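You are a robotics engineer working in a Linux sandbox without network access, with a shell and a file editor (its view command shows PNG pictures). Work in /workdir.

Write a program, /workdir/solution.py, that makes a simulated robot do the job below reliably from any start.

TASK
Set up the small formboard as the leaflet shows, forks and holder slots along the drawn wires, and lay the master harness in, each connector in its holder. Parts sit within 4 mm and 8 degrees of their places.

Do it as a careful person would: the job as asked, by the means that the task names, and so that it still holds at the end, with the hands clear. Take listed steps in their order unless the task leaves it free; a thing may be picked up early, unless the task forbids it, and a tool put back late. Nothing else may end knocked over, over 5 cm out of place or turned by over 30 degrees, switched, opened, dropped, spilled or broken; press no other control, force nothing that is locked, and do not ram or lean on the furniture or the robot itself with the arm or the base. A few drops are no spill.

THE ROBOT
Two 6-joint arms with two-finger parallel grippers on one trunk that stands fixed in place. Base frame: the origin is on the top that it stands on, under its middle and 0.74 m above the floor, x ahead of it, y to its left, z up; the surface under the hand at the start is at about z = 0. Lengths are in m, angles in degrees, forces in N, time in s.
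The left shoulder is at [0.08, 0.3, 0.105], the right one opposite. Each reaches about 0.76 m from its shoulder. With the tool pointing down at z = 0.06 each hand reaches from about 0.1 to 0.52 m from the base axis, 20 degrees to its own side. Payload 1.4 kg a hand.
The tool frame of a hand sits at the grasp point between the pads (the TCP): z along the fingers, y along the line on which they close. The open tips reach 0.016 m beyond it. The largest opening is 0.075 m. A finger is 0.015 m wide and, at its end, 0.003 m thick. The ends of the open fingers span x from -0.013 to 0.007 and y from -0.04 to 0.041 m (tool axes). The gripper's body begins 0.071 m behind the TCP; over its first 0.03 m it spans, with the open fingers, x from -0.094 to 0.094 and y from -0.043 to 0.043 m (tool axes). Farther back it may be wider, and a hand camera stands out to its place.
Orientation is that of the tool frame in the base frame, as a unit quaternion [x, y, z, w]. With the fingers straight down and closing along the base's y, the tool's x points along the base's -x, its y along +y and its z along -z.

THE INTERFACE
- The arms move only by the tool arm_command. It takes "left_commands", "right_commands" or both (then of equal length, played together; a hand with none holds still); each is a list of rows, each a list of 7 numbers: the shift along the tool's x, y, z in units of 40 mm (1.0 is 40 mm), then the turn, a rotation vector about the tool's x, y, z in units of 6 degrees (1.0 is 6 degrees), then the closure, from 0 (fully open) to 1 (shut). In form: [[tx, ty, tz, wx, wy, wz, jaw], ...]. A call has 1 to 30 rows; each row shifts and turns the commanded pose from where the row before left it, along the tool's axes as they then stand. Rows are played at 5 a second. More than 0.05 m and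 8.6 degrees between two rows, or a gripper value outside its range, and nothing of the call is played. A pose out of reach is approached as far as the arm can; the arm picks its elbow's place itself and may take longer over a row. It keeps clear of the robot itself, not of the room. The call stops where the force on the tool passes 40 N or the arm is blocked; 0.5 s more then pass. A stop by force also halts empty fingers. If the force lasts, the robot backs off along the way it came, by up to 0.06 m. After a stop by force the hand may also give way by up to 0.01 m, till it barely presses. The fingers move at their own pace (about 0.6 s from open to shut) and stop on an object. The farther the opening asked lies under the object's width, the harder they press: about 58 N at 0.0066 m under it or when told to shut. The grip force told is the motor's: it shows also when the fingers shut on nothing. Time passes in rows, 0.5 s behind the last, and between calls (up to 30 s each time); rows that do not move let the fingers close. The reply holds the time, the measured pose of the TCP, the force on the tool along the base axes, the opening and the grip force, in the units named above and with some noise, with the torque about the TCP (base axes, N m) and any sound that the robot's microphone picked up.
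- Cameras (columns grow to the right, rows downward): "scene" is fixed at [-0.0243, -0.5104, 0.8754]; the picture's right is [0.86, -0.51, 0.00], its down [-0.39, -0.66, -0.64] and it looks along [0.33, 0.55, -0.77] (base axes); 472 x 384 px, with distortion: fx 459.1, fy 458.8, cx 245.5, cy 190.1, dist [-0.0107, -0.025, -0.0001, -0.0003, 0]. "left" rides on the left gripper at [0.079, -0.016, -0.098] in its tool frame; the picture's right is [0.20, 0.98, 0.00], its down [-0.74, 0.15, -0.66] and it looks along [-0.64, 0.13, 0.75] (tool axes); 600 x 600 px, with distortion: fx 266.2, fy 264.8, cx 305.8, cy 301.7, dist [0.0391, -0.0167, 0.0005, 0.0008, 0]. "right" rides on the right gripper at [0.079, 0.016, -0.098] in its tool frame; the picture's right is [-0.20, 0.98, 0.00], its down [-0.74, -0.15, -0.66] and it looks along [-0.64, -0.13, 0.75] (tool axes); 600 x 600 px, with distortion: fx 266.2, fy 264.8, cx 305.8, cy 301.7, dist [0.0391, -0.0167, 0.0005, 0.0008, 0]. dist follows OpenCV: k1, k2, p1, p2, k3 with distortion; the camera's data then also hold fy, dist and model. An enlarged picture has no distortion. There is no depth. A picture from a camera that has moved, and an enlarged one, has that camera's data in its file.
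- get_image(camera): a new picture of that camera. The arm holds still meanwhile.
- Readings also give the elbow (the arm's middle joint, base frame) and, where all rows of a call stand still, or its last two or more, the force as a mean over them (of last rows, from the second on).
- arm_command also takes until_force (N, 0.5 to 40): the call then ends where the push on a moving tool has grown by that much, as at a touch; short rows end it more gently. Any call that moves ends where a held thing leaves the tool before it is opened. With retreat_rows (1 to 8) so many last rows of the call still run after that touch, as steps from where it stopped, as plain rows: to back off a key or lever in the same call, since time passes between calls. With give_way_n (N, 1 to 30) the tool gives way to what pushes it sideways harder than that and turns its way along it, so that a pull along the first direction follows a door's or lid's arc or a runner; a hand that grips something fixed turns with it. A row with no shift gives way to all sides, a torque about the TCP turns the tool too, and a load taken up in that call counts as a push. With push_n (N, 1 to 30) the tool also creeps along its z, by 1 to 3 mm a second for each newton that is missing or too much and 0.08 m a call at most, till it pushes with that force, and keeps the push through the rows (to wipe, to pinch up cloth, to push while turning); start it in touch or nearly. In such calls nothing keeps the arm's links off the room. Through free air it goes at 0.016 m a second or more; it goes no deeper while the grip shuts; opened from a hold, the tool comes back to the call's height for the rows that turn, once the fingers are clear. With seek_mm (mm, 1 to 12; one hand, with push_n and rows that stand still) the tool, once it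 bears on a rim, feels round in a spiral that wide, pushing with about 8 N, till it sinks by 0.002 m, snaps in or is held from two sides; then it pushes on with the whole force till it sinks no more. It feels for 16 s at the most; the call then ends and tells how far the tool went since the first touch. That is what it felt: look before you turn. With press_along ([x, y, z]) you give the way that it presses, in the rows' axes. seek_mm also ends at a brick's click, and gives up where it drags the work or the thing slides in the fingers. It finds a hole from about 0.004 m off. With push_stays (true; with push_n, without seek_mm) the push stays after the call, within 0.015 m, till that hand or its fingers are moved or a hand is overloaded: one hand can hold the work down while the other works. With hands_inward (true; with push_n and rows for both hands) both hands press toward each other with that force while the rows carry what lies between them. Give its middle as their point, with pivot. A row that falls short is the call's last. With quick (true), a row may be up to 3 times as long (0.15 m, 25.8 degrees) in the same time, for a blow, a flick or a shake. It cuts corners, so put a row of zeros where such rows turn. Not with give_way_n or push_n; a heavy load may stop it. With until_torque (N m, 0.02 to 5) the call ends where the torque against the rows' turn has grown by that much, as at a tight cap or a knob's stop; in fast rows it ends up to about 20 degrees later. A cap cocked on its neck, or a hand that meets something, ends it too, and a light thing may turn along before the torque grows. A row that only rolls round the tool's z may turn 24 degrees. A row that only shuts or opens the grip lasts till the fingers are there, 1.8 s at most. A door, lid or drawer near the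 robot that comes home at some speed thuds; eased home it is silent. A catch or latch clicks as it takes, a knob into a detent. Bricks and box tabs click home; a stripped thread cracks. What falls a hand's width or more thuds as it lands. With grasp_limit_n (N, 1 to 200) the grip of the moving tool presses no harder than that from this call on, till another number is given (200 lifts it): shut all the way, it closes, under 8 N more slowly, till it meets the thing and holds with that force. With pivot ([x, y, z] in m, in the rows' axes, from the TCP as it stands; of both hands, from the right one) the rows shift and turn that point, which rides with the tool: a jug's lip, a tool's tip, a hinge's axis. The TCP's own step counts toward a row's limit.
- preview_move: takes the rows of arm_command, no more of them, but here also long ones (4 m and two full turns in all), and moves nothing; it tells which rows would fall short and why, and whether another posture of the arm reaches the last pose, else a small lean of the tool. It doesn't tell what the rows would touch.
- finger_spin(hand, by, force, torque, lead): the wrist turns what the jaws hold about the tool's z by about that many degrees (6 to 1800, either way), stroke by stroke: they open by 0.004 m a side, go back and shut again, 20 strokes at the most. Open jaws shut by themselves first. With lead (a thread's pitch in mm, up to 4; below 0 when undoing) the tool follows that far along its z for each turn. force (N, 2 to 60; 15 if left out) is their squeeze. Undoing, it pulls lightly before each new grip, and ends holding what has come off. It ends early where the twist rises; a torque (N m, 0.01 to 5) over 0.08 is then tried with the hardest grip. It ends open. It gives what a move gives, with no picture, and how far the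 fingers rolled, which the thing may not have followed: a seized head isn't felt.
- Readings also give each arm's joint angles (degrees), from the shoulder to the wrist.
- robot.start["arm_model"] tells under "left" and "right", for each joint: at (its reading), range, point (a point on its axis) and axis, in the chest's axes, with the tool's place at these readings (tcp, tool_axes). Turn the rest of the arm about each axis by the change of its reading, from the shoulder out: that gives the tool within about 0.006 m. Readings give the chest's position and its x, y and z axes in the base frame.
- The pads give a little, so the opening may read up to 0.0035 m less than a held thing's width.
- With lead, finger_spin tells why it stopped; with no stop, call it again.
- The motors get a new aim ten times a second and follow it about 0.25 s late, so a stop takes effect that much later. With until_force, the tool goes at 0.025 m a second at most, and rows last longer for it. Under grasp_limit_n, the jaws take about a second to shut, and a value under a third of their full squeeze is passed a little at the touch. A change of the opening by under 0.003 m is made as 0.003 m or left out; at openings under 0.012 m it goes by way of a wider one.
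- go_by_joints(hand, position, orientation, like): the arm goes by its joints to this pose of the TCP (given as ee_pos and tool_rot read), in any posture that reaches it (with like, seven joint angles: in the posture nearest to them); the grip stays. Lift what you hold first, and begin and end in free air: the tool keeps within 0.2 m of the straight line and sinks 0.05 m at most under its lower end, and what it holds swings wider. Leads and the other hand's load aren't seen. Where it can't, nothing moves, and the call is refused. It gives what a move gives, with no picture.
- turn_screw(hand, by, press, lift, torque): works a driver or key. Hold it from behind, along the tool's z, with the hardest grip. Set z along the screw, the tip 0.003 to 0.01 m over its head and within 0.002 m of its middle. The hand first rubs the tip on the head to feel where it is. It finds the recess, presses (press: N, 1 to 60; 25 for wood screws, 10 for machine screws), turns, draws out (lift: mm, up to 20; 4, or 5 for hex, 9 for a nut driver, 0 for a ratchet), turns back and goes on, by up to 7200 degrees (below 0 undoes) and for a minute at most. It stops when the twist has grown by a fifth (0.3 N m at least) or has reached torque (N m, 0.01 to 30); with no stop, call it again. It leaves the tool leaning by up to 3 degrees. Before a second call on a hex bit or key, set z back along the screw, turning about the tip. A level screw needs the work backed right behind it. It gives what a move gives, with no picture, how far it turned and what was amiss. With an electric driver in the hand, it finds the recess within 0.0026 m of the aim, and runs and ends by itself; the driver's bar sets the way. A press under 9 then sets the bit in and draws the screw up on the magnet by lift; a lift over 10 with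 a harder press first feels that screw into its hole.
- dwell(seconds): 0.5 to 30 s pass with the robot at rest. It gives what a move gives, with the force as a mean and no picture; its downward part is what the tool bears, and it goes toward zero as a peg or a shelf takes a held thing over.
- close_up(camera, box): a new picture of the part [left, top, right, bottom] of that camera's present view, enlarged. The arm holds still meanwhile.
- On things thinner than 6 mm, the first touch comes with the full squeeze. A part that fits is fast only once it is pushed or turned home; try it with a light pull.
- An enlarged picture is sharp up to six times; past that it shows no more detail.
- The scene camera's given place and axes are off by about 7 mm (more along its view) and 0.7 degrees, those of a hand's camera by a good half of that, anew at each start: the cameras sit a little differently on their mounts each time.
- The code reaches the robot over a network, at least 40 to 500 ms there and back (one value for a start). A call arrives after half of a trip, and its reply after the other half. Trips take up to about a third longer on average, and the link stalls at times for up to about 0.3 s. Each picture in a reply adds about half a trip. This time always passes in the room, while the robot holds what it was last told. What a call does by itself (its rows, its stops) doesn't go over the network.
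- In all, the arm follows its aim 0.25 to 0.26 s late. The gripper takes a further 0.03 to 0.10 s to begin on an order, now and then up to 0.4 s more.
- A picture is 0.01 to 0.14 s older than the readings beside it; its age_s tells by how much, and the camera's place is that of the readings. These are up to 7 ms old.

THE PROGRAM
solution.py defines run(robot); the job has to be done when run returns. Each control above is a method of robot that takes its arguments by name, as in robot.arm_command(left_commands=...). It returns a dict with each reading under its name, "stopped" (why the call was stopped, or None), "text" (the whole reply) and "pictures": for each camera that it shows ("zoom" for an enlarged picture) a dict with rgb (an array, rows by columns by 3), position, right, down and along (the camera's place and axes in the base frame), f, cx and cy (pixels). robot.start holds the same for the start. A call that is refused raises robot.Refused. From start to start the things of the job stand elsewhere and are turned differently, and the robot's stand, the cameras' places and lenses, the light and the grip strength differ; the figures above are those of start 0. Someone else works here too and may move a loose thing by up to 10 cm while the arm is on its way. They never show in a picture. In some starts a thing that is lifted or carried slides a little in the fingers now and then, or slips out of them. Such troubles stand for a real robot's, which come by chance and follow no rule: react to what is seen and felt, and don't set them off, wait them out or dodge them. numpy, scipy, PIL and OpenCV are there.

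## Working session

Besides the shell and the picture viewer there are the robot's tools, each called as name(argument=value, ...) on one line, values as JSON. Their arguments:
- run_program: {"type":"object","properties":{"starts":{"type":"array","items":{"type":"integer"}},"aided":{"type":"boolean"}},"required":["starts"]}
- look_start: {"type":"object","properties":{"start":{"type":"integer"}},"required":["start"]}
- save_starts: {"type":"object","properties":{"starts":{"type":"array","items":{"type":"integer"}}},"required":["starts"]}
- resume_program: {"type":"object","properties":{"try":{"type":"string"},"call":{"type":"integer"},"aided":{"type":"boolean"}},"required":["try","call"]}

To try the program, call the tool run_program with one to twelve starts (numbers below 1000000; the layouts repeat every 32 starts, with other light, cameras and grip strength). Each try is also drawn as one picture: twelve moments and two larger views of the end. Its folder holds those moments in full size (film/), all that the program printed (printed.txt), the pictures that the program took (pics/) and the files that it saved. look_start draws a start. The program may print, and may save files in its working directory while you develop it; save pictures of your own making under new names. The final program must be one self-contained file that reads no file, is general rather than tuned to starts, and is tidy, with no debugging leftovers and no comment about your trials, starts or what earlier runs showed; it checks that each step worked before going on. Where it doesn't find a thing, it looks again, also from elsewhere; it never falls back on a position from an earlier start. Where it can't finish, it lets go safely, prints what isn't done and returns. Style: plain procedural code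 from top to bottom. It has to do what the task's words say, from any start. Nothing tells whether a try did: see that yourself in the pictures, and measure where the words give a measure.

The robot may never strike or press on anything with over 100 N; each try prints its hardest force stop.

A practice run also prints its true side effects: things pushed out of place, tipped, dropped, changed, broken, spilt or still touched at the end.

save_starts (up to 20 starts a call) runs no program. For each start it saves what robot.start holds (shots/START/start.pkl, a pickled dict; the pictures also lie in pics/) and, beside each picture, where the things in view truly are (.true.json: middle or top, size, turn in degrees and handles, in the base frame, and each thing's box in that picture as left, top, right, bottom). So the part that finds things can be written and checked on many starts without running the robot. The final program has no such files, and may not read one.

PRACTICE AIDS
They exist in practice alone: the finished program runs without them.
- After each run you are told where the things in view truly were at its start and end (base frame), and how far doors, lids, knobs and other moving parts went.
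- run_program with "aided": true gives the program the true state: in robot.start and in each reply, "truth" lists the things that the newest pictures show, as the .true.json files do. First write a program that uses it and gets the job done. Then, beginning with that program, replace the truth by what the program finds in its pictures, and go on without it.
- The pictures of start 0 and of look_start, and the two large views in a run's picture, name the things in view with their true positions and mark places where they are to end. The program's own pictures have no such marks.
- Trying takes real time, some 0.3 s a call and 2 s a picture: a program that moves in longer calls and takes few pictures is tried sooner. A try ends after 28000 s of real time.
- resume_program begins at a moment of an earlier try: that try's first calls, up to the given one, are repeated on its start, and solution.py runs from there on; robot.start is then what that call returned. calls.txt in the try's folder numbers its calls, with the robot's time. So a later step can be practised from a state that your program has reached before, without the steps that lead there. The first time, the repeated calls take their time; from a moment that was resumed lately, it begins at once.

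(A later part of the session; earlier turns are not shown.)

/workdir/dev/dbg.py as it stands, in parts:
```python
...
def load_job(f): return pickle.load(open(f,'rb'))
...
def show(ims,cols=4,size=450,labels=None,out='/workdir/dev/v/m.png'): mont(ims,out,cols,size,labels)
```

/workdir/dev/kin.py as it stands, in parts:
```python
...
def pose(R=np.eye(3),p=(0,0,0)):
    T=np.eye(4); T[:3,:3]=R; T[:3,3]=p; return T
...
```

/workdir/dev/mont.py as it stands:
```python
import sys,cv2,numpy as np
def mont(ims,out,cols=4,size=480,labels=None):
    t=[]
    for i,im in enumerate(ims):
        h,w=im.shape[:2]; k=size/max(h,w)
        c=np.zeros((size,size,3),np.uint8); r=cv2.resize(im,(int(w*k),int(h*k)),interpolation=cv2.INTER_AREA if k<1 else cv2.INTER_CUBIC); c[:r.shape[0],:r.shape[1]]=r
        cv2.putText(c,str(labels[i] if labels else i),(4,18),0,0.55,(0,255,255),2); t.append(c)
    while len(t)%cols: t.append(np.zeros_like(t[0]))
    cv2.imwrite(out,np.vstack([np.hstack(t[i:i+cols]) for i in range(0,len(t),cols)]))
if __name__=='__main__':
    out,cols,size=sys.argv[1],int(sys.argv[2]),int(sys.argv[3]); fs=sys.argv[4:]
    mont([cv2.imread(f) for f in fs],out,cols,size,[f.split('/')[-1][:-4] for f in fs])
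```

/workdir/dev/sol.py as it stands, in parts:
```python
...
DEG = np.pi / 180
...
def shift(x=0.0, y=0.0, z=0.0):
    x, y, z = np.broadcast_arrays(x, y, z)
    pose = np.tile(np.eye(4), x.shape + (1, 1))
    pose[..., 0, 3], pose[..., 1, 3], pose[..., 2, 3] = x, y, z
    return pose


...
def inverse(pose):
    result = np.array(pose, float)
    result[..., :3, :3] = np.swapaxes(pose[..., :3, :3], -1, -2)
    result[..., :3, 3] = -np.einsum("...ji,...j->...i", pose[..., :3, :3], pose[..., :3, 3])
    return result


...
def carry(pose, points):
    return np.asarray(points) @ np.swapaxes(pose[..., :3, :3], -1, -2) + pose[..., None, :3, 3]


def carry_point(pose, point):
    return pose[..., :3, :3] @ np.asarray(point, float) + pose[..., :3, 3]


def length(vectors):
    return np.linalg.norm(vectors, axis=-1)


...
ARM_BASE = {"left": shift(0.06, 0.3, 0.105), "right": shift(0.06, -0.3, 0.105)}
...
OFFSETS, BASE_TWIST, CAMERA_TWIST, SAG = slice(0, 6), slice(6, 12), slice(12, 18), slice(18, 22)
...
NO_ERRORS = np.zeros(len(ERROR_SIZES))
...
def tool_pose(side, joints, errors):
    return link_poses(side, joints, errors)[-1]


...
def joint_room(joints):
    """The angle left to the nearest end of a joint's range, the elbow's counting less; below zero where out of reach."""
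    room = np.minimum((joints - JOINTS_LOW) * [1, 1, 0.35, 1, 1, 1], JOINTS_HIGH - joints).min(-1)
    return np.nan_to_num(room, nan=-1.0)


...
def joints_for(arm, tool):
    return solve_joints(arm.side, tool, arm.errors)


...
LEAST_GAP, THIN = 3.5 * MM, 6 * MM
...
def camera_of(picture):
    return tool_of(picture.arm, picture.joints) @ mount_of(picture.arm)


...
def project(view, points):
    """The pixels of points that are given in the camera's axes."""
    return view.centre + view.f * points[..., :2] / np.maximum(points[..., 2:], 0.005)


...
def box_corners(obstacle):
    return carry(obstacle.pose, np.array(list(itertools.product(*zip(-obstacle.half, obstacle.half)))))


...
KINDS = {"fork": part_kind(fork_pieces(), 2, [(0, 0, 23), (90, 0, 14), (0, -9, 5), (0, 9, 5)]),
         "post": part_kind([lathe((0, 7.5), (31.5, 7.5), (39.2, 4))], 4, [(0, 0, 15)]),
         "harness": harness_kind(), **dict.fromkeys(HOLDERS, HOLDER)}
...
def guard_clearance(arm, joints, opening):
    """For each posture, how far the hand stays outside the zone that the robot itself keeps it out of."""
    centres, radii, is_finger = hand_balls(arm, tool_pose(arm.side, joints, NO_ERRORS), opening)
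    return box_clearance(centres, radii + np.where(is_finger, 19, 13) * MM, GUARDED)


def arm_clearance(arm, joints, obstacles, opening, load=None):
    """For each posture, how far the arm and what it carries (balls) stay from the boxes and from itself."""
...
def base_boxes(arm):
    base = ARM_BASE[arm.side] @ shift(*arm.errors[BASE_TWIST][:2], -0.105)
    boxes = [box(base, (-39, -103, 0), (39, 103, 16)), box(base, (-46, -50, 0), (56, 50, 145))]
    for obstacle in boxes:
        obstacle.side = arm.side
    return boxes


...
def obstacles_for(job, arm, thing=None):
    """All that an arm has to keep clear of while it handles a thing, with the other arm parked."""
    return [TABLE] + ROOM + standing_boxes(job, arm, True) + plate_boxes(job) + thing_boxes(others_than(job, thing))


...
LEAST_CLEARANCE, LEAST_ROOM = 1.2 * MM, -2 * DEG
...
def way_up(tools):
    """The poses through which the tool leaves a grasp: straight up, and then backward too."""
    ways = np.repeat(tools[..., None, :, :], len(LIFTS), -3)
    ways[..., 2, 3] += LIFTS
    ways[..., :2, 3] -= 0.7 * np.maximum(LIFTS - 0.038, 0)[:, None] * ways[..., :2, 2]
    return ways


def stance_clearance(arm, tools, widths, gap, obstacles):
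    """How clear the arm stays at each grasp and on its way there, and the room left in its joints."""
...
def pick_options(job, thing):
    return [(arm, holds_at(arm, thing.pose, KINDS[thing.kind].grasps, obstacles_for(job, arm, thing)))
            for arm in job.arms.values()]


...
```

run_program(starts=[7,8,9,10,12,22,23,24], aided=true)

```text
start 7: the program ran to its end; ended at 1666 s after 717 calls; force stops 0; side effects: none; picture: runs/016_start7/film.png
truly, at the start (base frame, m): routing fork middle [0.312, -0.068, 0.027], turned 163.0 degrees; routing fork middle [0.18, -0.16, 0.027], turned 174.0 degrees; routing fork middle [0.099, -0.17, 0.027], turned 131.0 degrees; routing fork middle [0.414, -0.068, 0.027], turned 165.0 degrees; routing fork middle [0.158, -0.279, 0.027], turned -86.0 degrees; routing fork middle [0.483, -0.067, 0.027], turned 12.0 degrees; routing fork middle [0.152, -0.071, 0.027], turned 45.0 degrees; corner post middle [0.096, -0.065, 0.027], turned 149.0 degrees; corner post middle [0.526, -0.31, 0.027], turned -24.0 degrees; connector holder middle [0.111, 0.004, 0.02], turned 33.0 degrees; connector holder middle [0.653, -0.182, 0.02], turned 92.0 degrees; connector holder middle [0.347, -0.306, 0.02], turned -151.0 degrees; connector holder middle [0.481, -0.326, 0.02], turned -104.0 degrees; connector holder middle [0.537, -0.105, 0.02], turned -129.0 degrees; master harness middle [0.352, 0.566, 0.009], turned 112.0 degrees; fixture block middle [0.35, -0.185, 0.011], turned -90.0 degrees
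truly, at the end (base frame, m): routing fork middle [0.33, 0.038, 0.039], turned -90.0 degrees; routing fork middle [0.26, 0.205, 0.039], turned -90.0 degrees; routing fork middle [0.158, -0.279, 0.027], turned -86.0 degrees; routing fork middle [0.33, 0.12, 0.039], turned 90.0 degrees; routing fork middle [0.33, 0.265, 0.039], turned 90.0 degrees; corner post middle [0.096, -0.065, 0.027], turned 149.0 degrees; corner post middle [0.526, -0.31, 0.027], turned -24.0 degrees; connector holder middle [0.111, 0.004, 0.02], turned 33.0 degrees; connector holder middle [0.653, -0.182, 0.02], turned 92.0 degrees; connector holder middle [0.347, -0.306, 0.02], turned -151.0 degrees; connector holder middle [0.481, -0.326, 0.02], turned -104.0 degrees; connector holder middle [0.582, -0.176, 0.017], turned -78.0 degrees; master harness middle [0.352, 0.566, 0.009], turned 112.0 degrees; fixture block middle [0.35, -0.185, 0.011], turned -90.0 degrees
[157 410s] missing [] 116.265798538
Not in place: fork, post, post, green, red, white, orange, yellow, harness
[717 1666s] end cpu 408 {'LOST': 0, 'SETBACK': 0, 'SEARCH': 4, 'STUCK': 4, 'UNSEEN': 0, 'slid': 0, 'seek_mm': 1, 'SHIFTED': 0}

start 8: the program ran to its end; ended at 1515 s after 699 calls; force stops 0; side effects: none; picture: runs/016_start8/film.png
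truly, at the start (base frame, m): routing fork middle [0.421, -0.018, 0.027], turned -127.0 degrees; routing fork middle [0.478, -0.273, 0.027], turned 147.0 degrees; routing fork middle [0.101, 0.045, 0.027], turned -43.0 degrees; routing fork middle [0.162, -0.039, 0.027], turned -42.0 degrees; routing fork middle [0.262, -0.288, 0.027], turned -97.0 degrees; routing fork middle [0.112, 0.148, 0.027], turned -157.0 degrees; routing fork middle [0.359, -0.332, 0.027], turned -151.0 degrees; corner post middle [0.087, -0.012, 0.027], turned 85.0 degrees; corner post middle [0.17, -0.079, 0.027], turned 158.0 degrees; connector holder middle [0.606, -0.107, 0.02], turned -26.0 degrees; connector holder middle [0.538, -0.167, 0.02], turned -86.0 degrees; connector holder middle [0.055, -0.089, 0.02], turned -161.0 degrees; connector holder middle [0.338, -0.276, 0.02], turned -129.0 degrees; connector holder middle [0.477, 0.064, 0.02], turned -81.0 degrees; master harness middle [0.433, 0.582, 0.009], turned -2.0 degrees; fixture block middle [0.35, -0.135, 0.011], turned -90.0 degrees
truly, at the end (base frame, m): routing fork middle [0.368, 0.27, 0.039], turned -180.0 degrees; routing fork middle [0.4, 0.092, 0.039], turned -90.0 degrees; routing fork middle [0.33, 0.315, 0.039], turned 90.0 degrees; routing fork middle [0.33, 0.235, 0.039], turned -91.0 degrees; routing fork middle [0.33, 0.088, 0.039], turned -90.0 degrees; routing fork middle [0.26, 0.255, 0.039], turned -90.0 degrees; routing fork middle [0.33, 0.17, 0.039], turned -89.0 degrees; corner post middle [0.386, 0.126, 0.039], turned 180.0 degrees; corner post middle [0.274, 0.214, 0.039], turned -93.0 degrees; connector holder middle [0.33, 0.36, 0.032], turned 90.0 degrees; connector holder middle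 [0.33, 0.04, 0.032], turned -90.0 degrees; connector holder middle [0.41, 0.27, 0.032], turned 0.0 degrees; connector holder middle [0.26, 0.305, 0.032], turned 90.0 degrees; connector holder middle [0.4, 0.045, 0.032], turned -90.0 degrees; master harness middle [0.337, 0.201, 0.045], turned -90.0 degrees; fixture block middle [0.35, -0.135, 0.011], turned -90.0 degrees
[156 445s] missing [] 114.180484231
The formboard is set up and the harness is laid in.
[699 1514s] end cpu 236 {'LOST': 1, 'SETBACK': 0, 'SEARCH': 1, 'STUCK': 0, 'UNSEEN': 0, 'slid': 0, 'seek_mm': 1, 'SHIFTED': 0}

start 9: the program ran to its end; ended at 1653 s after 711 calls; force stops 0; side effects: none; picture: runs/016_start9/film.png
truly, at the start (base frame, m): routing fork middle [0.507, 0.197, 0.027], turned 175.0 degrees; routing fork middle [0.107, -0.095, 0.027], turned -45.0 degrees; routing fork middle [0.169, -0.055, 0.027], turned 35.0 degrees; routing fork middle [0.407, -0.023, 0.027], turned -30.0 degrees; routing fork middle [0.491, 0.015, 0.027], turned -29.0 degrees; routing fork middle [0.14, -0.169, 0.027], turned -124.0 degrees; routing fork middle [0.595, -0.147, 0.027], turned -150.0 degrees; corner post middle [0.236, -0.282, 0.027], turned 97.0 degrees; corner post middle [0.147, 0.018, 0.027], turned -108.0 degrees; connector holder middle [0.569, -0.056, 0.02], turned 133.0 degrees; connector holder middle [0.339, -0.32, 0.02], turned 113.0 degrees; connector holder middle [0.407, -0.257, 0.017], turned -10.0 degrees; connector holder middle [0.462, -0.077, 0.027], turned -90.0 degrees; connector holder middle [0.511, -0.286, 0.02], turned 169.0 degrees; master harness middle [0.378, 0.63, 0.009], turned 6.0 degrees; fixture block middle [0.35, -0.135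, 0.011], turned -90.0 degrees
truly, at the end (base frame, m): routing fork middle [0.33, 0.235, 0.039], turned 90.0 degrees; routing fork middle [0.33, 0.088, 0.039], turned -90.0 degrees; routing fork middle [0.33, 0.315, 0.039], turned -90.0 degrees; routing fork middle [0.33, 0.17, 0.039], turned -90.0 degrees; routing fork middle [0.368, 0.27, 0.039], turned 0.0 degrees; routing fork middle [0.4, 0.092, 0.039], turned -90.0 degrees; routing fork middle [0.26, 0.255, 0.039], turned -90.0 degrees; corner post middle [0.274, 0.214, 0.039], turned 89.0 degrees; corner post middle [0.386, 0.126, 0.039], turned 0.0 degrees; connector holder middle [0.33, 0.36, 0.032], turned 90.0 degrees; connector holder middle [0.33, 0.04, 0.032], turned -90.0 degrees; connector holder middle [0.41, 0.27, 0.032], turned 0.0 degrees; connector holder middle [0.4, 0.045, 0.032], turned -90.0 degrees; master harness middle [0.338, 0.2, 0.045], turned -90.0 degrees; fixture block middle [0.35, -0.135, 0.011], turned -90.0 degrees
[153 473s] missing [] 112.19252337
The formboard is set up and the harness is laid in.
[711 1652s] end cpu 241 {'LOST': 2, 'SETBACK': 0, 'SEARCH': 1, 'STUCK': 0, 'UNSEEN': 0, 'slid': 1, 'seek_mm': 1, 'SHIFTED': 0}

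start 10: the program ran to its end; ended at 1664 s after 788 calls; force stops 0; side effects: none; picture: runs/016_start10/film.png
truly, at the start (base frame, m): routing fork middle [0.152, -0.227, 0.027], turned 54.0 degrees; routing fork middle [0.076, -0.439, 0.027], turned -124.0 degrees; routing fork middle [0.546, -0.246, 0.027], turned 22.0 degrees; routing fork middle [0.493, -0.123, 0.027], turned -114.0 degrees; routing fork middle [0.401, -0.218, 0.027], turned 103.0 degrees; routing fork middle [0.477, -0.193, 0.027], turned 170.0 degrees; routing fork middle [0.187, -0.045, 0.027], turned 80.0 degrees; corner post middle [0.519, -0.201, 0.027], turned -87.0 degrees; corner post middle [0.35, -0.393, 0.034], turned -90.0 degrees; connector holder middle [0.63, -0.275, 0.02], turned -112.0 degrees; connector holder middle [0.565, -0.349, 0.02], turned 119.0 degrees; connector holder middle [0.295, -0.469, 0.02], turned -28.0 degrees; connector holder middle [0.409, -0.494, 0.02], turned -4.0 degrees; connector holder middle [0.477, -0.451, 0.02], turned -167.0 degrees; master harness middle [0.349, 0.368, 0.009], turned -48.0 degrees; fixture block middle [0.35, -0.335, 0.011], turned -90.0 degrees
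truly, at the end (base frame, m): routing fork middle [0.368, 0.07, 0.039], turned -179.0 degrees; routing fork middle [0.33, -0.112, 0.039], turned 90.0 degrees; routing fork middle [0.4, -0.108, 0.039], turned 90.0 degrees; routing fork middle [0.26, 0.055, 0.039], turned -90.0 degrees; routing fork middle [0.33, -0.03, 0.039], turned -90.0 degrees; routing fork middle [0.33, 0.035, 0.039], turned -90.0 degrees; routing fork middle [0.33, 0.115, 0.039], turned 90.0 degrees; corner post middle [0.386, -0.074, 0.039], turned -90.0 degrees; corner post middle [0.274, 0.014, 0.039], turned -90.0 degrees; connector holder middle [0.33, 0.16, 0.032], turned 90.0 degrees; connector holder middle [0.33, -0.16, 0.032], turned -90.0 degrees; connector holder middle [0.41, 0.07, 0.032], turned 0.0 degrees; connector holder middle [0.26, 0.105, 0.032], turned 90.0 degrees; connector holder middle [0.4, -0.155, 0.032], turned -90.0 degrees; master harness middle [0.338, 0.001, 0.045], turned -90.0 degrees; fixture block middle [0.35, -0.335, 0.011], turned -90.0 degrees
[225 585s] missing [] 130.163891665
The formboard is set up and the harness is laid in.
[788 1663s] end cpu 251 {'LOST': 2, 'SETBACK': 0, 'SEARCH': 2, 'STUCK': 0, 'UNSEEN': 0, 'slid': 1, 'seek_mm': 1, 'SHIFTED': 0}

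start 12: the program ran to its end; ended at 1396 s after 722 calls; force stops 0; side effects: none; picture: runs/016_start12/film.png
truly, at the start (base frame, m): routing fork middle [0.489, 0.039, 0.027], turned -179.0 degrees; routing fork middle [0.306, -0.28, 0.027], turned -101.0 degrees; routing fork middle [0.421, -0.019, 0.027], turned 46.0 degrees; routing fork middle [0.544, -0.145, 0.027], turned -21.0 degrees; routing fork middle [0.35, -0.296, 0.027], turned 148.0 degrees; routing fork middle [0.139, -0.261, 0.027], turned 138.0 degrees; routing fork middle [0.568, -0.212, 0.027], turned 60.0 degrees; corner post middle [0.643, -0.091, 0.027], turned 44.0 degrees; corner post middle [0.247, -0.316, 0.027], turned -4.0 degrees; connector holder middle [0.087, 0.063, 0.02], turned -138.0 degrees; connector holder middle [0.592, -0.08, 0.02], turned -153.0 degrees; connector holder middle [0.13, -0.131, 0.02], turned 127.0 degrees; connector holder middle [0.083, -0.031, 0.02], turned 71.0 degrees; connector holder middle [0.239, -0.024, 0.02], turned 167.0 degrees; master harness middle [0.316, 0.616, 0.009], turned -93.0 degrees; fixture block middle [0.35, -0.135, 0.011], turned -90.0 degrees
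truly, at the end (base frame, m): routing fork middle [0.4, 0.092, 0.039], turned 91.0 degrees; routing fork middle [0.33, 0.088, 0.039], turned -89.0 degrees; routing fork middle [0.33, 0.315, 0.039], turned 90.0 degrees; routing fork middle [0.33, 0.235, 0.039], turned 90.0 degrees; routing fork middle [0.33, 0.17, 0.039], turned -91.0 degrees; routing fork middle [0.368, 0.27, 0.039], turned 0.0 degrees; routing fork middle [0.26, 0.255, 0.039], turned 90.0 degrees; corner post middle [0.386, 0.126, 0.039], turned 1.0 degrees; corner post middle [0.274, 0.214, 0.039], turned -1.0 degrees; connector holder middle [0.33, 0.36, 0.032], turned 90.0 degrees; connector holder middle [0.33, 0.04, 0.032], turned -90.0 degrees; connector holder middle [0.41, 0.27, 0.032], turned 0.0 degrees; connector holder middle [0.26, 0.305, 0.032], turned 90.0 degrees; connector holder middle [0.4, 0.045, 0.032], turned -90.0 degrees; master harness middle [0.336, 0.2, 0.045], turned -90.0 degrees; fixture block middle [0.35, -0.135, 0.011], turned -90.0 degrees
[156 415s] missing [] 111.733820293
The formboard is set up and the harness is laid in.
[722 1396s] end cpu 219 {'LOST': 1, 'SETBACK': 0, 'SEARCH': 1, 'STUCK': 0, 'UNSEEN': 0, 'slid': 3, 'seek_mm': 2, 'SHIFTED': 0}

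start 22: the program ran to its end; ended at 1435 s after 746 calls; force stops 0; side effects: none; picture: runs/016_start22/film.png
truly, at the start (base frame, m): routing fork middle [0.158, -0.134, 0.027], turned 9.0 degrees; routing fork middle [0.376, -0.37, 0.027], turned -53.0 degrees; routing fork middle [0.252, -0.36, 0.007], turned 98.0 degrees; routing fork middle [0.453, -0.118, 0.027], turned 1.0 degrees; routing fork middle [0.167, -0.012, 0.027], turned 65.0 degrees; routing fork middle [0.194, -0.369, 0.027], turned 14.0 degrees; corner post middle [0.386, -0.122, 0.027], turned 66.0 degrees; corner post middle [0.228, -0.372, 0.027], turned -98.0 degrees; connector holder middle [0.505, -0.351, 0.019], turned -61.0 degrees; connector holder middle [0.489, -0.058, 0.02], turned -54.0 degrees; connector holder middle [0.101, -0.116, 0.02], turned -83.0 degrees; connector holder middle [0.346, -0.422, 0.02], turned -67.0 degrees; connector holder middle [0.619, -0.181, 0.02], turned 50.0 degrees; master harness middle [0.382, 0.486, 0.009], turned -23.0 degrees; fixture block middle [0.35, -0.235, 0.011], turned -90.0 degrees; leaflet middle [0.631, 0.096, 0.133], turned -88.0 degrees
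truly, at the end (base frame, m): routing fork middle [0.33, 0.07, 0.039], turned 89.0 degrees; routing fork middle [0.4, -0.008, 0.039], turned 90.0 degrees; routing fork middle [0.33, -0.012, 0.039], turned 90.0 degrees; routing fork middle [0.368, 0.17, 0.039], turned -179.0 degrees; routing fork middle [0.33, 0.135, 0.039], turned 90.0 degrees; routing fork middle [0.33, 0.215, 0.039], turned -90.0 degrees; routing fork middle [0.26, 0.155, 0.039], turned 90.0 degrees; corner post middle [0.274, 0.114, 0.039], turned 0.0 degrees; corner post middle [0.386, 0.026, 0.039], turned 90.0 degrees; connector holder middle [0.33, 0.26, 0.032], turned 90.0 degrees; connector holder middle [0.33, -0.06, 0.032], turned -90.0 degrees; connector holder middle [0.41, 0.17, 0.032], turned 0.0 degrees; connector holder middle [0.26, 0.205, 0.032], turned 90.0 degrees; connector holder middle [0.4, -0.055, 0.032], turned -90.0 degrees; master harness middle [0.336, 0.1, 0.045], turned -90.0 degrees; fixture block middle [0.35, -0.235, 0.011], turned -90.0 degrees
[152 397s] missing [] 111.518113578
The formboard is set up and the harness is laid in.
[746 1435s] end cpu 255 {'LOST': 3, 'SETBACK': 1, 'SEARCH': 2, 'STUCK': 0, 'UNSEEN': 0, 'slid': 2, 'seek_mm': 0, 'SHIFTED': 0}

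start 23: the program ran to its end; ended at 1535 s after 793 calls; force stops 0; side effects: none; picture: runs/016_start23/film.png
truly, at the start (base frame, m): routing fork middle [0.435, 0.031, 0.027], turned 161.0 degrees; routing fork middle [0.32, -0.285, 0.027], turned 120.0 degrees; routing fork middle [0.375, -0.258, 0.027], turned -26.0 degrees; routing fork middle [0.217, -0.014, 0.027], turned 104.0 degrees; routing fork middle [0.07, -0.171, 0.027], turned -122.0 degrees; routing fork middle [0.047, 0.171, 0.027], turned 146.0 degrees; corner post middle [0.102, -0.038, 0.027], turned -81.0 degrees; corner post middle [0.367, -0.331, 0.027], turned -121.0 degrees; connector holder middle [0.426, 0.171, 0.02], turned -113.0 degrees; connector holder middle [0.466, -0.088, 0.02], turned -62.0 degrees; connector holder middle [0.231, -0.294, 0.02], turned -98.0 degrees; connector holder middle [0.398, -0.029, 0.016], turned -174.0 degrees; connector holder middle [0.489, -0.191, 0.02], turned 34.0 degrees; master harness middle [0.201, 0.548, 0.009], turned -10.0 degrees; fixture block middle [0.3, -0.135, 0.011], turned -90.0 degrees; leaflet middle [0.59, 0.168, 0.133], turned -90.0 degrees
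truly, at the end (base frame, m): routing fork middle [0.28, 0.235, 0.039], turned 90.0 degrees; routing fork middle [0.28, 0.088, 0.039], turned -90.0 degrees; routing fork middle [0.35, 0.092, 0.039], turned -90.0 degrees; routing fork middle [0.28, 0.17, 0.039], turned 90.0 degrees; routing fork middle [0.28, 0.315, 0.039], turned -90.0 degrees; routing fork middle [0.21, 0.255, 0.039], turned -91.0 degrees; routing fork middle [0.318, 0.27, 0.039], turned 180.0 degrees; corner post middle [0.224, 0.214, 0.039], turned -88.0 degrees; corner post middle [0.336, 0.126, 0.039], turned -90.0 degrees; connector holder middle [0.28, 0.36, 0.032], turned 90.0 degrees; connector holder middle [0.28, 0.04, 0.032], turned -90.0 degrees; connector holder middle [0.36, 0.27, 0.032], turned 0.0 degrees; connector holder middle [0.21, 0.305, 0.032], turned 90.0 degrees; master harness middle [0.285, 0.201, 0.045], turned -90.0 degrees; fixture block middle [0.3, -0.135, 0.011], turned -90.0 degrees; leaflet middle [0.59, 0.168, 0.133], turned -90.0 degrees
[159 414s] missing [] 113.722535129
The formboard is set up and the harness is laid in.
[793 1535s] end cpu 277 {'LOST': 3, 'SETBACK': 2, 'SEARCH': 2, 'STUCK': 0, 'UNSEEN': 0, 'slid': 1, 'seek_mm': 0, 'SHIFTED': 0}

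start 24: the program ran to its end; ended at 1345 s after 682 calls; force stops 0; side effects: none; picture: runs/016_start24/film.png
truly, at the start (base frame, m): routing fork middle [0.345, -0.032, 0.019], turned 90.0 degrees; routing fork middle [0.122, 0.052, 0.027], turned 24.0 degrees; routing fork middle [0.115, -0.2, 0.027], turned 36.0 degrees; routing fork middle [0.166, 0.061, 0.027], turned -159.0 degrees; routing fork middle [0.545, -0.123, 0.027], turned -12.0 degrees; routing fork middle [0.527, -0.166, 0.027], turned -116.0 degrees; routing fork middle [0.471, 0.183, 0.027], turned 134.0 degrees; corner post middle [0.572, -0.061, 0.027], turned -2.0 degrees; corner post middle [0.292, -0.29, 0.027], turned 40.0 degrees; connector holder middle [0.279, -0.025, 0.019], turned 177.0 degrees; connector holder middle [0.476, 0.047, 0.02], turned 13.0 degrees; connector holder middle [0.178, -0.132, 0.019], turned 166.0 degrees; connector holder middle [0.464, -0.025, 0.018], turned -147.0 degrees; connector holder middle [0.394, -0.293, 0.02], turned 116.0 degrees; master harness middle [0.446, 0.592, 0.009], turned -18.0 degrees; fixture block middle [0.35, -0.135, 0.011], turned -90.0 degrees
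truly, at the end (base frame, m): routing fork middle [0.26, 0.255, 0.039], turned 90.0 degrees; routing fork middle [0.33, 0.235, 0.039], turned -90.0 degrees; routing fork middle [0.368, 0.27, 0.039], turned -180.0 degrees; routing fork middle [0.33, 0.315, 0.039], turned -90.0 degrees; routing fork middle [0.4, 0.092, 0.039], turned 89.0 degrees; routing fork middle [0.33, 0.088, 0.039], turned -90.0 degrees; routing fork middle [0.33, 0.17, 0.039], turned 90.0 degrees; corner post middle [0.274, 0.214, 0.039], turned 0.0 degrees; corner post middle [0.386, 0.126, 0.039], turned 0.0 degrees; connector holder middle [0.33, 0.04, 0.032], turned -90.0 degrees; connector holder middle [0.41, 0.27, 0.032], turned 0.0 degrees; connector holder middle [0.26, 0.305, 0.032], turned 90.0 degrees; connector holder middle [0.4, 0.045, 0.032], turned -90.0 degrees; master harness middle [0.338, 0.201, 0.045], turned -90.0 degrees; fixture block middle [0.35, -0.135, 0.011], turned -90.0 degrees
[150 407s] missing [] 109.279376356
The formboard is set up and the harness is laid in.
[682 1345s] end cpu 219 {'LOST': 1, 'SETBACK': 1, 'SEARCH': 1, 'STUCK': 0, 'UNSEEN': 0, 'slid': 0, 'seek_mm': 0, 'SHIFTED': 0}
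```

```bash
cd /workdir/dev; python3 - <<'EOF'
import glob,re,collections
c=collections.Counter()
for f in sorted(glob.glob('/workdir/runs/016*/log.txt')):
    L=open(f).read().splitlines(); cur=None
    for l in L:
        if 'JAM' in l: jam=True; 
        if ' entry ' in l: cur=dict(jam='JAM' in ' '.join(L[max(0,L.index(l)-5):L.index(l)]),p=[])
        if cur is not None and 'pressed' in l: cur['p'].append(l)
        if cur is not None and ('eased' in l or ('plate' in l and cur['p'])):
            key=(cur['jam'],len(cur['p']),'eased' in l); c[key]+=1
            if len(cur['p'])>=4: print(f.split('/')[3],*[re.sub(r' w .*','',x)[:130] for x in cur['p']],sep='\n   ')
            cur=None
print(sorted(c.items()))
EOF
python3 why.py 016_start7 | tail -32; grep -h -B3 "SETBACK" ../runs/016*/log.txt | cut -c1-200
```

```text
016_start10
   [279 705s]   pressed [0. 0. 0.] {} off [-1.2 -0.1 12.3] ang 0.4 F [-0.9, -1.2, 9.0]
   [280 707s]   pressed [-0.2 -0.3  0. ] {} off [-1.  -0.5 12.1] ang 0.4 F [-0.8, 0.2, 9.6]
   [281 709s]   pressed [-0.2  0.   0. ] {} off [-1.  -0.3 12.1] ang 0.4 F [-0.8, -0.1, 10.0]
   [282 724s]   pressed [0. 0. 0.] {'seek_mm': 3.0} off [ 0.6 -0.8 -0.4] ang 1.0 F [-0.7, 0.0, 1.4]
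016_start12
   [296 658s]   pressed [0. 0. 0.] {} off [-1.9 -0.4 13. ] ang 0.2 F [1.2, 0.6, 10.5]
   [297 660s]   pressed [0.3 0.2 0. ] {} off [-1.8 -0.1 13. ] ang 0.3 F [0.6, -0.4, 9.4]
   [298 662s]   pressed [ 0.2 -0.1  0. ] {} off [-1.8 -0.1 13. ] ang 0.3 F [1.1, 0.0, 10.1]
   [299 678s]   pressed [0. 0. 0.] {'seek_mm': 3.0} off [-1.2 -0.8 13. ] ang 0.4 F [-2.0, -0.5, 9.3]
016_start12
   [573 1130s]   pressed [0. 0. 0.] {} off [-1.2 -0.2 13.2] ang 0.4 F [0.4, 0.2, 8.0]
   [574 1132s]   pressed [0.1 0.  0. ] {} off [-1.3 -0.3 13.1] ang 0.4 F [-0.2, 0.2, 11.8]
   [575 1134s]   pressed [-0.  0.  0.] {} off [-1.2 -0.1 13.2] ang 0.4 F [-0.5, 0.5, 8.3]
   [576 1150s]   pressed [0. 0. 0.] {'seek_mm': 3.0} off [-0.4 -1.1 13. ] ang 1.0 F [-0.3, 0.9, 11.7]
016_start7
   [264 605s]   pressed [0. 0. 0.] {} off [-0.2  1.1 12.7] ang 1.0 F [1.0, -0.5, 11.3]
   [265 607s]   pressed [ 0.2 -0.1  0. ] {} off [ 0.2  1.  12.7] ang 1.1 F [-0.2, -0.4, 10.3]
   [266 609s]   pressed [-0.  -0.1  0. ] {} off [ 0.1  1.4 12.8] ang 1.2 F [-2.4, -3.5, 5.4]
   [267 626s]   pressed [0. 0. 0.] {'seek_mm': 3.0} off [-0.2 -0.3 12.7] ang 4.9 F [1.3, 1.4, 9.1]
016_start8
   [296 734s]   pressed [0. 0. 0.] {} off [-0.9  0.4 13.3] ang 0.2 F [-1.0, -1.4, 8.4]
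   [297 736s]   pressed [-0.2 -0.4  0. ] {} off [-0.9  0.5 13.2] ang 0.3 F [-0.2, -1.8, 12.4]
   [298 738s]   pressed [-0.  -0.5  0. ] {} off [-1.1  0.  13.3] ang 0.3 F [-1.1, 0.0, 8.7]
   [299 755s]   pressed [0. 0. 0.] {'seek_mm': 3.0} off [ 0.6 -2.1 12. ] ang 2.0 F [1.1, 0.3, 2.1]
016_start9
   [258 705s]   pressed [0. 0. 0.] {} off [-0.5  0.1 12.5] ang 0.4 F [-1.6, 2.0, 10.7]
   [259 707s]   pressed [-0.4  0.5  0. ] {} off [ 0.3  0.9 12.5] ang 0.2 F [-1.9, 1.0, 10.5]
   [260 709s]   pressed [-0.5  0.2  0. ] {} off [ 0.2  0.6 12.7] ang 0.3 F [-0.4, 0.9, 9.9]
   [261 726s]   pressed [0. 0. 0.] {'seek_mm': 3.0} off [ 0.7 -0.3 12.7] ang 0.5 F [-1.5, 1.2, 7.2]
[((False, 0, True), 3), ((False, 1, True), 90), ((False, 2, True), 1), ((True, 1, True), 39), ((True, 4, False), 5), ((True, 4, True), 1)]
fork [ 0.48  -0.071  0.014] t0 r w23 tool 30>30 -> board [30  0] 180 c0.6
fork [ 0.411 -0.072  0.014] t0 l w23 tool 30>30 -> board [-70  38] 90 c0.6
fork [ 0.096 -0.172  0.014] t0 l w14 tool 30>30 -> board [-55 -70] 0 c2.5
harness [0.362 0.565 0.009] 112.0 tilt 0.0 0 [('left', 483, np.float64(2.2)), ('right', 0, np.float64(inf))]
fork [ 0.154 -0.28   0.014] 94.0 tilt 0.0 0 [('left', 0, np.float64(inf)), ('right', 0, np.float64(inf))]
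    left likely 4354 reach 582 way 519 best room 28.0 28.7
        self 519 30.0
        table 355 30.0
        room 519 30.0
        robot 519 30.0
        base 519 30.0
        standing 17 11.3
        plates 519 30.0
        things 519 30.0
        all 0 -0.8
    right likely 4354 reach 2376 way 492 best room 11.7 23.2
        self 19 6.7
        table 19 6.7
        room 19 6.7
        robot 19 6.7
        base 0 -3.4
        standing 0 -3.4
        plates 19 6.7
        things 19 6.7
        all 0 -3.4
green [ 0.342 -0.309  0.014] 29.0 tilt 0.0 0 [('left', 0, np.float64(inf)), ('right', 340, np.float64(0.3))]
yellow [ 0.476 -0.329  0.014] 75.0 tilt 0.0 0 [('left', 0, np.float64(inf)), ('right', 397, np.float64(0.3))]
orange [ 0.65  -0.187  0.014] -89.0 tilt 0.0 0 [('left', 0, np.float64(inf)), ('right', 31, np.float64(1.0))]
red [ 0.534 -0.109  0.014] 51.0 tilt 0.0 0 [('left', 6, np.float64(3.3)), ('right', 178, np.float64(0.6))]
white [0.11  0.002 0.014] -148.0 tilt 0.0 0 [('left', 303, np.float64(0.3)), ('right', 162, np.float64(0.3))]
post [ 0.522 -0.314  0.014] 66.0 tilt 0.0 0 [('left', 0, np.float64(inf)), ('right', 1056, np.float64(0.3))]
post [ 0.094 -0.067  0.014] -121.0 tilt 0.0 0 [('left', 1179, np.float64(0.3)), ('right', 1723, np.float64(0.3))]
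[217 518s]   shut off [-1.  -0.1 -0.2] ang 0.2 F [0.6, -1.2, -0.1] w 0.0221 
[219 521s]   lifted off [0.1 0.  0.3] ang 0.5 F [0.0, -2.1, 0.5] w 0.0 ['stopped in row 6 (left hand): the held thing left the tool; the commanded pose is now the measured one']
[219 521s]   LOST fork [ 0.166 -0.015  0.086]
[219 521s]   SETBACK not taken
--
[603 1173s]   blocked off [-0.3  0.4 21.8] ang 0.3 F [-0.3, -0.3, -0.7] w 0.049 
[603 1173s]   LOST orange [ 0.47  -0.081  0.014]
[604 1176s]   lifted off [ 0.8 -1.2  1. ] ang 0.4 F [3.8, -2.2, 0.7] w 0.049 
[604 1176s]   SETBACK not taken
--
[637 1259s]   blocked off [ 0.7 -4.9  7.9] ang 2.4 F [1.0, 1.7, 10.5] w 0.01 
[637 1259s]   LOST yellow [ 0.401 -0.027  0.012]
[639 1263s]   lifted off [-1.4  2.9 -7.1] ang 2.0 F [0.0, 0.4, -1.2] w 0.0106 
[639 1263s]   SETBACK not taken
--
[323 717s]     plate 0.81 297 [-0.8, -0.5, 1.1, 0.1, -0.2, -0.1]
[324 717s]     fit 0.38 0.38 0.21 0.32 0.37 0.38 | 0.38 120 282 [0.2, 0.2, -0.5, -0.4, 4.9, 0.0]
[324 717s]     in hand: across 0.4 along 2.1 
[325 721s]   SETBACK not put
```

```bash
cd /workdir/dev; cat > park.py <<'EOF'
exec(open('/workdir/dev/dbg.py').read())
cases=[('016_start7',(0.154,-0.28)),('013_start16',(0.109,-0.241)),('013_start17',(0.668,-0.061)),('013_start17',(0.145,-0.243))]
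print(tool_pose('right',PARKED['right'],NO_ERRORS)[:3,3].round(3))
for name,q in (('now',[20,-35,110,80,0,0]),('60',[60,-35,110,80,0,0]),('90',[90,-35,110,80,0,0]),('90up',[90,-10,80,80,0,0])):
    PARKED={'left':np.array(q)*DEG,'right':np.array(q)*[-1,1,1,1,1,1]*DEG}
    for run,p in cases:
        job=load_job(f'/tmp/stuck_{run}.pkl'); th=min(job.things,key=lambda t:length(t.pose[:2,3]-p))
        op=pick_options(job,th); out=[]
        for a,h in op:
            if len(h.costs):
                i=h.costs.argmin(); T=th.pose@h.poses[i]; c,_=stance_clearance(a,T[None],h.widths[i:i+1],LEAST_GAP,obstacles_for(job,a,th))
                out.append((a.side,len(h.costs),float(h.costs[i].round(1)),float(h.widths[i]),float((c[0]*1000).round(1)),float((guard_clearance(a,joints_for(a,T)[None],h.widths[i]+0.007)[0]*1000).round(1)),(joints_for(a,T)/DEG).round().tolist()))
        print(name,run,th.kind,out)
EOF
python3 park.py
```

```text
[ 0.202 -0.352  0.206]
now 016_start7 fork []
now 013_start16 fork []
now 013_start17 fork []
now 013_start17 white [('left', 10, 16.0, 0.033, 5.9, -3.0, [-84.0, 26.0, 109.0, -17.0, -5.0, -3.0]), ('right', 3, 9.2, 0.004, 4.8, 14.3, [44.0, -28.0, 144.0, 70.0, 0.0, -58.0])]
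60 016_start7 fork [('left', 2, 7.3, 0.005, 1.4, 30.0, [-77.0, 33.0, 98.0, -10.0, 7.0, 3.0])]
60 013_start16 fork []
60 013_start17 fork []
60 013_start17 white [('left', 10, 16.0, 0.033, 5.9, -3.0, [-84.0, 26.0, 109.0, -17.0, -5.0, -3.0]), ('right', 3, 9.2, 0.004, 4.8, 14.3, [44.0, -28.0, 144.0, 70.0, 0.0, -58.0])]
90 016_start7 fork []
90 013_start16 fork []
90 013_start17 fork []
90 013_start17 white [('right', 3, 9.2, 0.004, 4.8, 14.3, [44.0, -28.0, 144.0, 70.0, 0.0, -58.0])]
90up 016_start7 fork []
90up 013_start16 fork []
90up 013_start17 fork []
90up 013_start17 white [('left', 6, 16.1, 0.033, 5.2, -3.0, [-84.0, 26.0, 109.0, -17.0, -5.0, -3.0]), ('right', 3, 9.2, 0.004, 4.8, 14.3, [44.0, -28.0, 144.0, 70.0, 0.0, -58.0])]
```

```bash
cd /workdir/dev; cat > park2.py <<'EOF'
exec(open('/workdir/dev/dbg.py').read())
cases=[('016_start7',(0.154,-0.28)),('013_start16',(0.109,-0.241)),('013_start17',(0.668,-0.061)),('013_start17',(0.145,-0.243))]
for run,p in cases:
    job=load_job(f'/tmp/stuck_{run}.pkl'); th=min(job.things,key=lambda t:length(t.pose[:2,3]-p)); G=KINDS[th.kind].grasps
    print(run,th.kind,[(a.side,(a.errors[BASE_TWIST][:2]*1000).round(),(a.errors[OFFSETS]/DEG).round(1)) for a in job.arms.values()])
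    for arm in job.arms.values():
        T=th.pose@G.poses; q=joints_for(arm,T); ok=(T[:,2,2]<-0.1)&(joint_room(q)>LEAST_ROOM); idx=np.flatnonzero(ok)
        c=arm_clearance(arm,q[idx],obstacles_for(job,arm,th),G.widths[idx]+2*LEAST_GAP); g=guard_clearance(arm,q[idx],G.widths[idx]+2*LEAST_GAP)
        s=np.minimum(c,g+0.002); print('  ',arm.side,len(idx),(c>LEAST_CLEARANCE).sum(),(s>LEAST_CLEARANCE).sum())
        for i in np.argsort(-np.minimum(s,0.006)+G.costs[idx]*0.0005)[:4]:
            j=idx[i]; W=way_up(T[j]); qq=joints_for(arm,W)
            print('      w',G.widths[j],'c',(c[i]*1000).round(1),'g',(g[i]*1000).round(1),'z',(T[j,2,3]*1000).round(),(q[j]/DEG).round(),'cost',G.costs[j].round(1),'room',(joint_room(qq)/DEG).round(),'cl',(1000*arm_clearance(arm,qq,obstacles_for(job,arm,th),G.widths[j]+0.007)).round())
EOF
python3 park2.py
```

```text
016_start7 fork [('left', array([-2., -1.]), array([-0.2, -0.2, -0.1, -1.1,  0.2,  0.6])), ('right', array([2., 1.]), array([-0. ,  0.4, -0.4,  1.9,  1.5, -1.6]))]
   left 723 0 0
      w 0.005 c -0.8 g 30.0 z 48.0 [-77.  33.  98. -10.   7.   3.] cost 5.7 room [25. 24. 24. 23. 24. 24.] cl [-1.  1.  2.  4. 11. 16.]
      w 0.005 c -1.5 g 30.0 z 45.0 [-77.  33.  99. -11.   7.   3.] cost 5.7 room [25. 24. 24. 23. 24. 24.] cl [-1.  1.  1.  4. 11. 17.]
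      w 0.005 c -1.8 g 30.0 z 51.0 [-77.  33.  97. -10.   7.   3.] cost 5.1 room [24. 24. 23. 23. 23. 23.] cl [-2. -2.  1.  2.  9. 13.]
      w 0.005 c -1.8 g 30.0 z 54.0 [-77.  33.  97.  -9.   7.   3.] cost 5.7 room [24. 24. 23. 23. 23. 23.] cl [-2. -2.  1.  2.  8. 13.]
   right 2594 30 30
      w 0.014 c 5.5 g 30.0 z 50.0 [  7.  16. 125.  78.  -4.   4.] cost 3.5 room [  7.   5.   2.  -2.  -6. -10.] cl [ 5.  6.  6.  6.  3. -1.]
      w 0.014 c 3.4 g 30.0 z 47.0 [  7.  16. 126.  77.  -4.   4.] cost 3.2 room [  8.   6.   3.  -1.  -5. -10.] cl [ 3.  6.  6.  7.  3. -0.]
      w 0.014 c 3.4 g 30.0 z 47.0 [  7.  16. 126.  77.  -4.   4.] cost 3.5 room [ 8.  6.  3. -1. -5. -9.] cl [ 3.  4.  4.  6.  3. -0.]
      w 0.005 c 3.9 g 15.6 z 47.0 [ 60.   2. 140.  70.  19. -26.] cost 4.6 room [15. 12.  9.  4. -0. -5.] cl [4. 4. 5. 6. 7. 4.]
013_start16 fork [('left', array([-5., -5.]), array([-0.6, -0.2, -0.8, -0.4, -2.9,  6.6])), ('right', array([5., 5.]), array([ 0.1, -0.1,  0.7,  3.6,  1.8,  0.5]))]
   left 1174 0 0
      w 0.014 c -3.2 g -5.1 z 33.0 [-71.  33.  98.   1.  47.  26.] cost 3.3 room [25. 24. 24. 23. 23. 23.] cl [-3. -1. -1. -1.  9. 19.]
      w 0.014 c -3.4 g -5.2 z 39.0 [-71.  33.  97.   2.  47.  26.] cost 3.1 room [24. 24. 23. 23. 22. 22.] cl [-3. -3. -3. -3.  6. 16.]
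      w 0.014 c -3.4 g -5.8 z 36.0 [-71.  33.  97.   2.  47.  26.] cost 3.0 room [24. 24. 23. 23. 23. 22.] cl [-3. -3. -3. -3.  6. 16.]
      w 0.014 c -4.4 g -5.9 z 34.0 [-73.  35.  87.  19.  40.  31.] cost 3.1 room [21. 20. 20. 19. 19. 18.] cl [-4. -1. -1. -1.  8. 17.]
   right 2876 0 0
      w 0.005 c -5.1 g 10.0 z 47.0 [ -9.   2. 141.  70. -18.  20.] cost 6.1 room [15. 12.  9.  4. -0. -5.] cl [-5. -5. -5. -5. -3. -1.]
      w 0.005 c -5.1 g 10.0 z 50.0 [ -9.   2. 141.  71. -18.  20.] cost 6.2 room [14. 11.  8.  3. -1. -5.] cl [-5. -5. -5. -5. -3. -1.]
      w 0.005 c -5.8 g 7.6 z 47.0 [ -8.   2. 142.  70. -19.  21.] cost 5.3 room [15. 12.  9.  4. -0. -5.] cl [-6. -6. -6. -6. -4. -2.]
      w 0.005 c -5.8 g 7.6 z 50.0 [ -9.   1. 141.  71. -19.  21.] cost 5.4 room [14. 11.  8.  3. -1. -5.] cl [-6. -6. -6. -6. -4. -2.]
013_start17 fork [('left', array([9., 3.]), array([ 0.5,  0.1, -1.4,  0.6,  0.8, -0.8])), ('right', array([-9., -3.]), array([ 0.4, -0.5, -1. , -5.3, -0.8,  1.1]))]
   left 404 0 0
      w 0.005 c -14.1 g 30.0 z 54.0 [-35.  61.  45.  12.  -8.  -4.] cost 5.7 room [6. 5. 4. 3. 4. 5.] cl [-14. -14. -10.  -6.  -0.   9.]
      w 0.005 c -14.5 g 30.0 z 51.0 [-35.  61.  45.  12.  -8.  -4.] cost 5.1 room [6. 5. 5. 3. 5. 6.] cl [-15. -14. -11.  -7.  -0.   8.]
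      w 0.005 c -15.3 g 30.0 z 54.0 [-35.  63.  43.  13.  -8.  -4.] cost 5.0 room [5. 4. 3. 1. 3. 5.] cl [-15. -12. -11.  -7.   1.   9.]
      w 0.005 c -15.9 g 30.0 z 48.0 [-35.  62.  46.  11.  -8.  -4.] cost 4.9 room [6. 6. 5. 3. 5. 6.] cl [-16. -14. -12.  -8.  -1.   7.]
   right 450 9 9
      w 0.014 c 8.2 g 30.0 z 45.0 [ 12.  72.  24.  42. -43. -33.] cost 2.5 room [ -1. -57. -57. -57. -57. -57.] cl [ 8. 30. 30. 30. 30. 30.]
      w 0.014 c 11.2 g 30.0 z 48.0 [ 12.  73.  22.  44. -43. -33.] cost 2.6 room [ -2. -57. -57. -57. -57. -57.] cl [11. 30. 30. 30. 30. 30.]
      w 0.014 c 5.2 g 30.0 z 42.0 [ 12.  72.  26.  41. -43. -33.] cost 2.4 room [ -1.  -3. -57. -57. -57. -57.] cl [ 5. 15. 30. 30. 30. 30.]
      w 0.014 c 5.2 g 30.0 z 42.0 [ 11.  70.  29.  40. -43. -34.] cost 3.0 room [  0.  -1. -57. -57. -57. -57.] cl [ 5. 15. 30. 30. 30. 30.]
013_start17 white [('left', array([9., 3.]), array([ 0.5,  0.1, -1.4,  0.6,  0.8, -0.8])), ('right', array([-9., -3.]), array([ 0.4, -0.5, -1. , -5.3, -0.8,  1.1]))]
   left 242 10 0
      w 0.033 c 5.9 g -3.0 z 42.0 [-84.  26. 109. -17.  -5.  -3.] cost 2.3 room [28. 28. 28. 27. 27. 27.] cl [ 6. 12. 12. 14. 18. 24.]
      w 0.033 c 5.9 g -3.6 z 42.0 [-84.  26. 110. -18.  -5.  -3.] cost 2.7 room [29. 28. 28. 27. 28. 28.] cl [ 6. 15. 15. 15. 19. 26.]
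      w 0.033 c 5.9 g -4.9 z 42.0 [-84.  27. 108. -17.  -5.  -3.] cost 1.8 room [28. 28. 27. 27. 27. 27.] cl [ 6.  9.  9. 12. 17. 22.]
      w 0.033 c 2.9 g -4.9 z 39.0 [-84.  27. 109. -18.  -5.  -3.] cost 2.1 room [28. 28. 28. 27. 27. 28.] cl [ 3. 12. 12. 14. 18. 24.]
   right 816 101 45
      w 0.037 c 6.2 g 14.4 z 33.0 [ 21.  10. 129.  77.  -4.   7.] cost 2.4 room [  8.   6.   3.  -1.  -5. -10.] cl [6. 7. 8. 9. 9. 6.]
      w 0.037 c 6.3 g 14.7 z 36.0 [ 21.  10. 129.  78.  -4.   6.] cost 2.9 room [  7.   5.   2.  -2.  -6. -10.] cl [6. 7. 8. 9. 9. 5.]
      w 0.037 c 5.0 g 14.3 z 30.0 [ 21.  10. 130.  76.  -4.   7.] cost 2.2 room [ 9.  6.  3. -1. -5. -9.] cl [ 5.  7.  7.  9. 10.  6.]
      w 0.037 c 5.0 g 17.2 z 30.0 [ 20.  11. 129.  76.  -4.   6.] cost 2.5 room [ 9.  6.  3. -1. -5. -9.] cl [ 5.  8.  9. 10. 10.  6.]
```

```bash
cd /workdir/dev; cat > baseview.py <<'EOF'
exec(open('/workdir/dev/dbg.py').read())
ims=[];labels=[]
def draw_box(p,b,im,col):
    c=box_corners(b); loc=carry(inverse(camera_of(p)),c); px=project(p,loc)
    for i in range(8):
        for k in (1,2,4):
            if i&k==0 and min(loc[i,2],loc[i|k,2])>0.02: cv2.line(im,tuple(px[i].astype(int).tolist()),tuple(px[i|k].astype(int).tolist()),col,1,cv2.LINE_AA)
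cands=[]
for run in ('013_start16','013_start17','016_start7','016_start12','016_start10'):
    job=load_job(f'/workdir/runs/{run}/job.pkl')
    for p in job.pictures:
        for side,arm in job.arms.items():
            if arm is p.arm: continue
            pt=(ARM_BASE[side]@shift(*arm.errors[BASE_TWIST][:2],-0.02))[:3,3]; loc=carry_point(inverse(camera_of(p)),pt); px=project(p,loc)
            if loc[2]>0.05 and 60<px[0]<540 and 60<px[1]<380: cands.append((length(loc),run,p,arm,px))
for d,run,p,arm,px in sorted(cands,key=lambda c:c[0])[:6]:
    im=np.clip(p.rgb[...,::-1].astype(float)**0.7*5.5,0,255).astype(np.uint8).copy()
    for b in base_boxes(arm): draw_box(p,b,im,(0,255,255))
    w=int(266*0.16/d); x,y=np.clip(px.astype(int),w,600-w); ims.append(im[y-w:y+w,x-w:x+w]); labels.append(f'{run} {arm.side} {d:.2f}')
show(ims,3,480,labels)
EOF
python3 baseview.py
```

```text
(no output)
```

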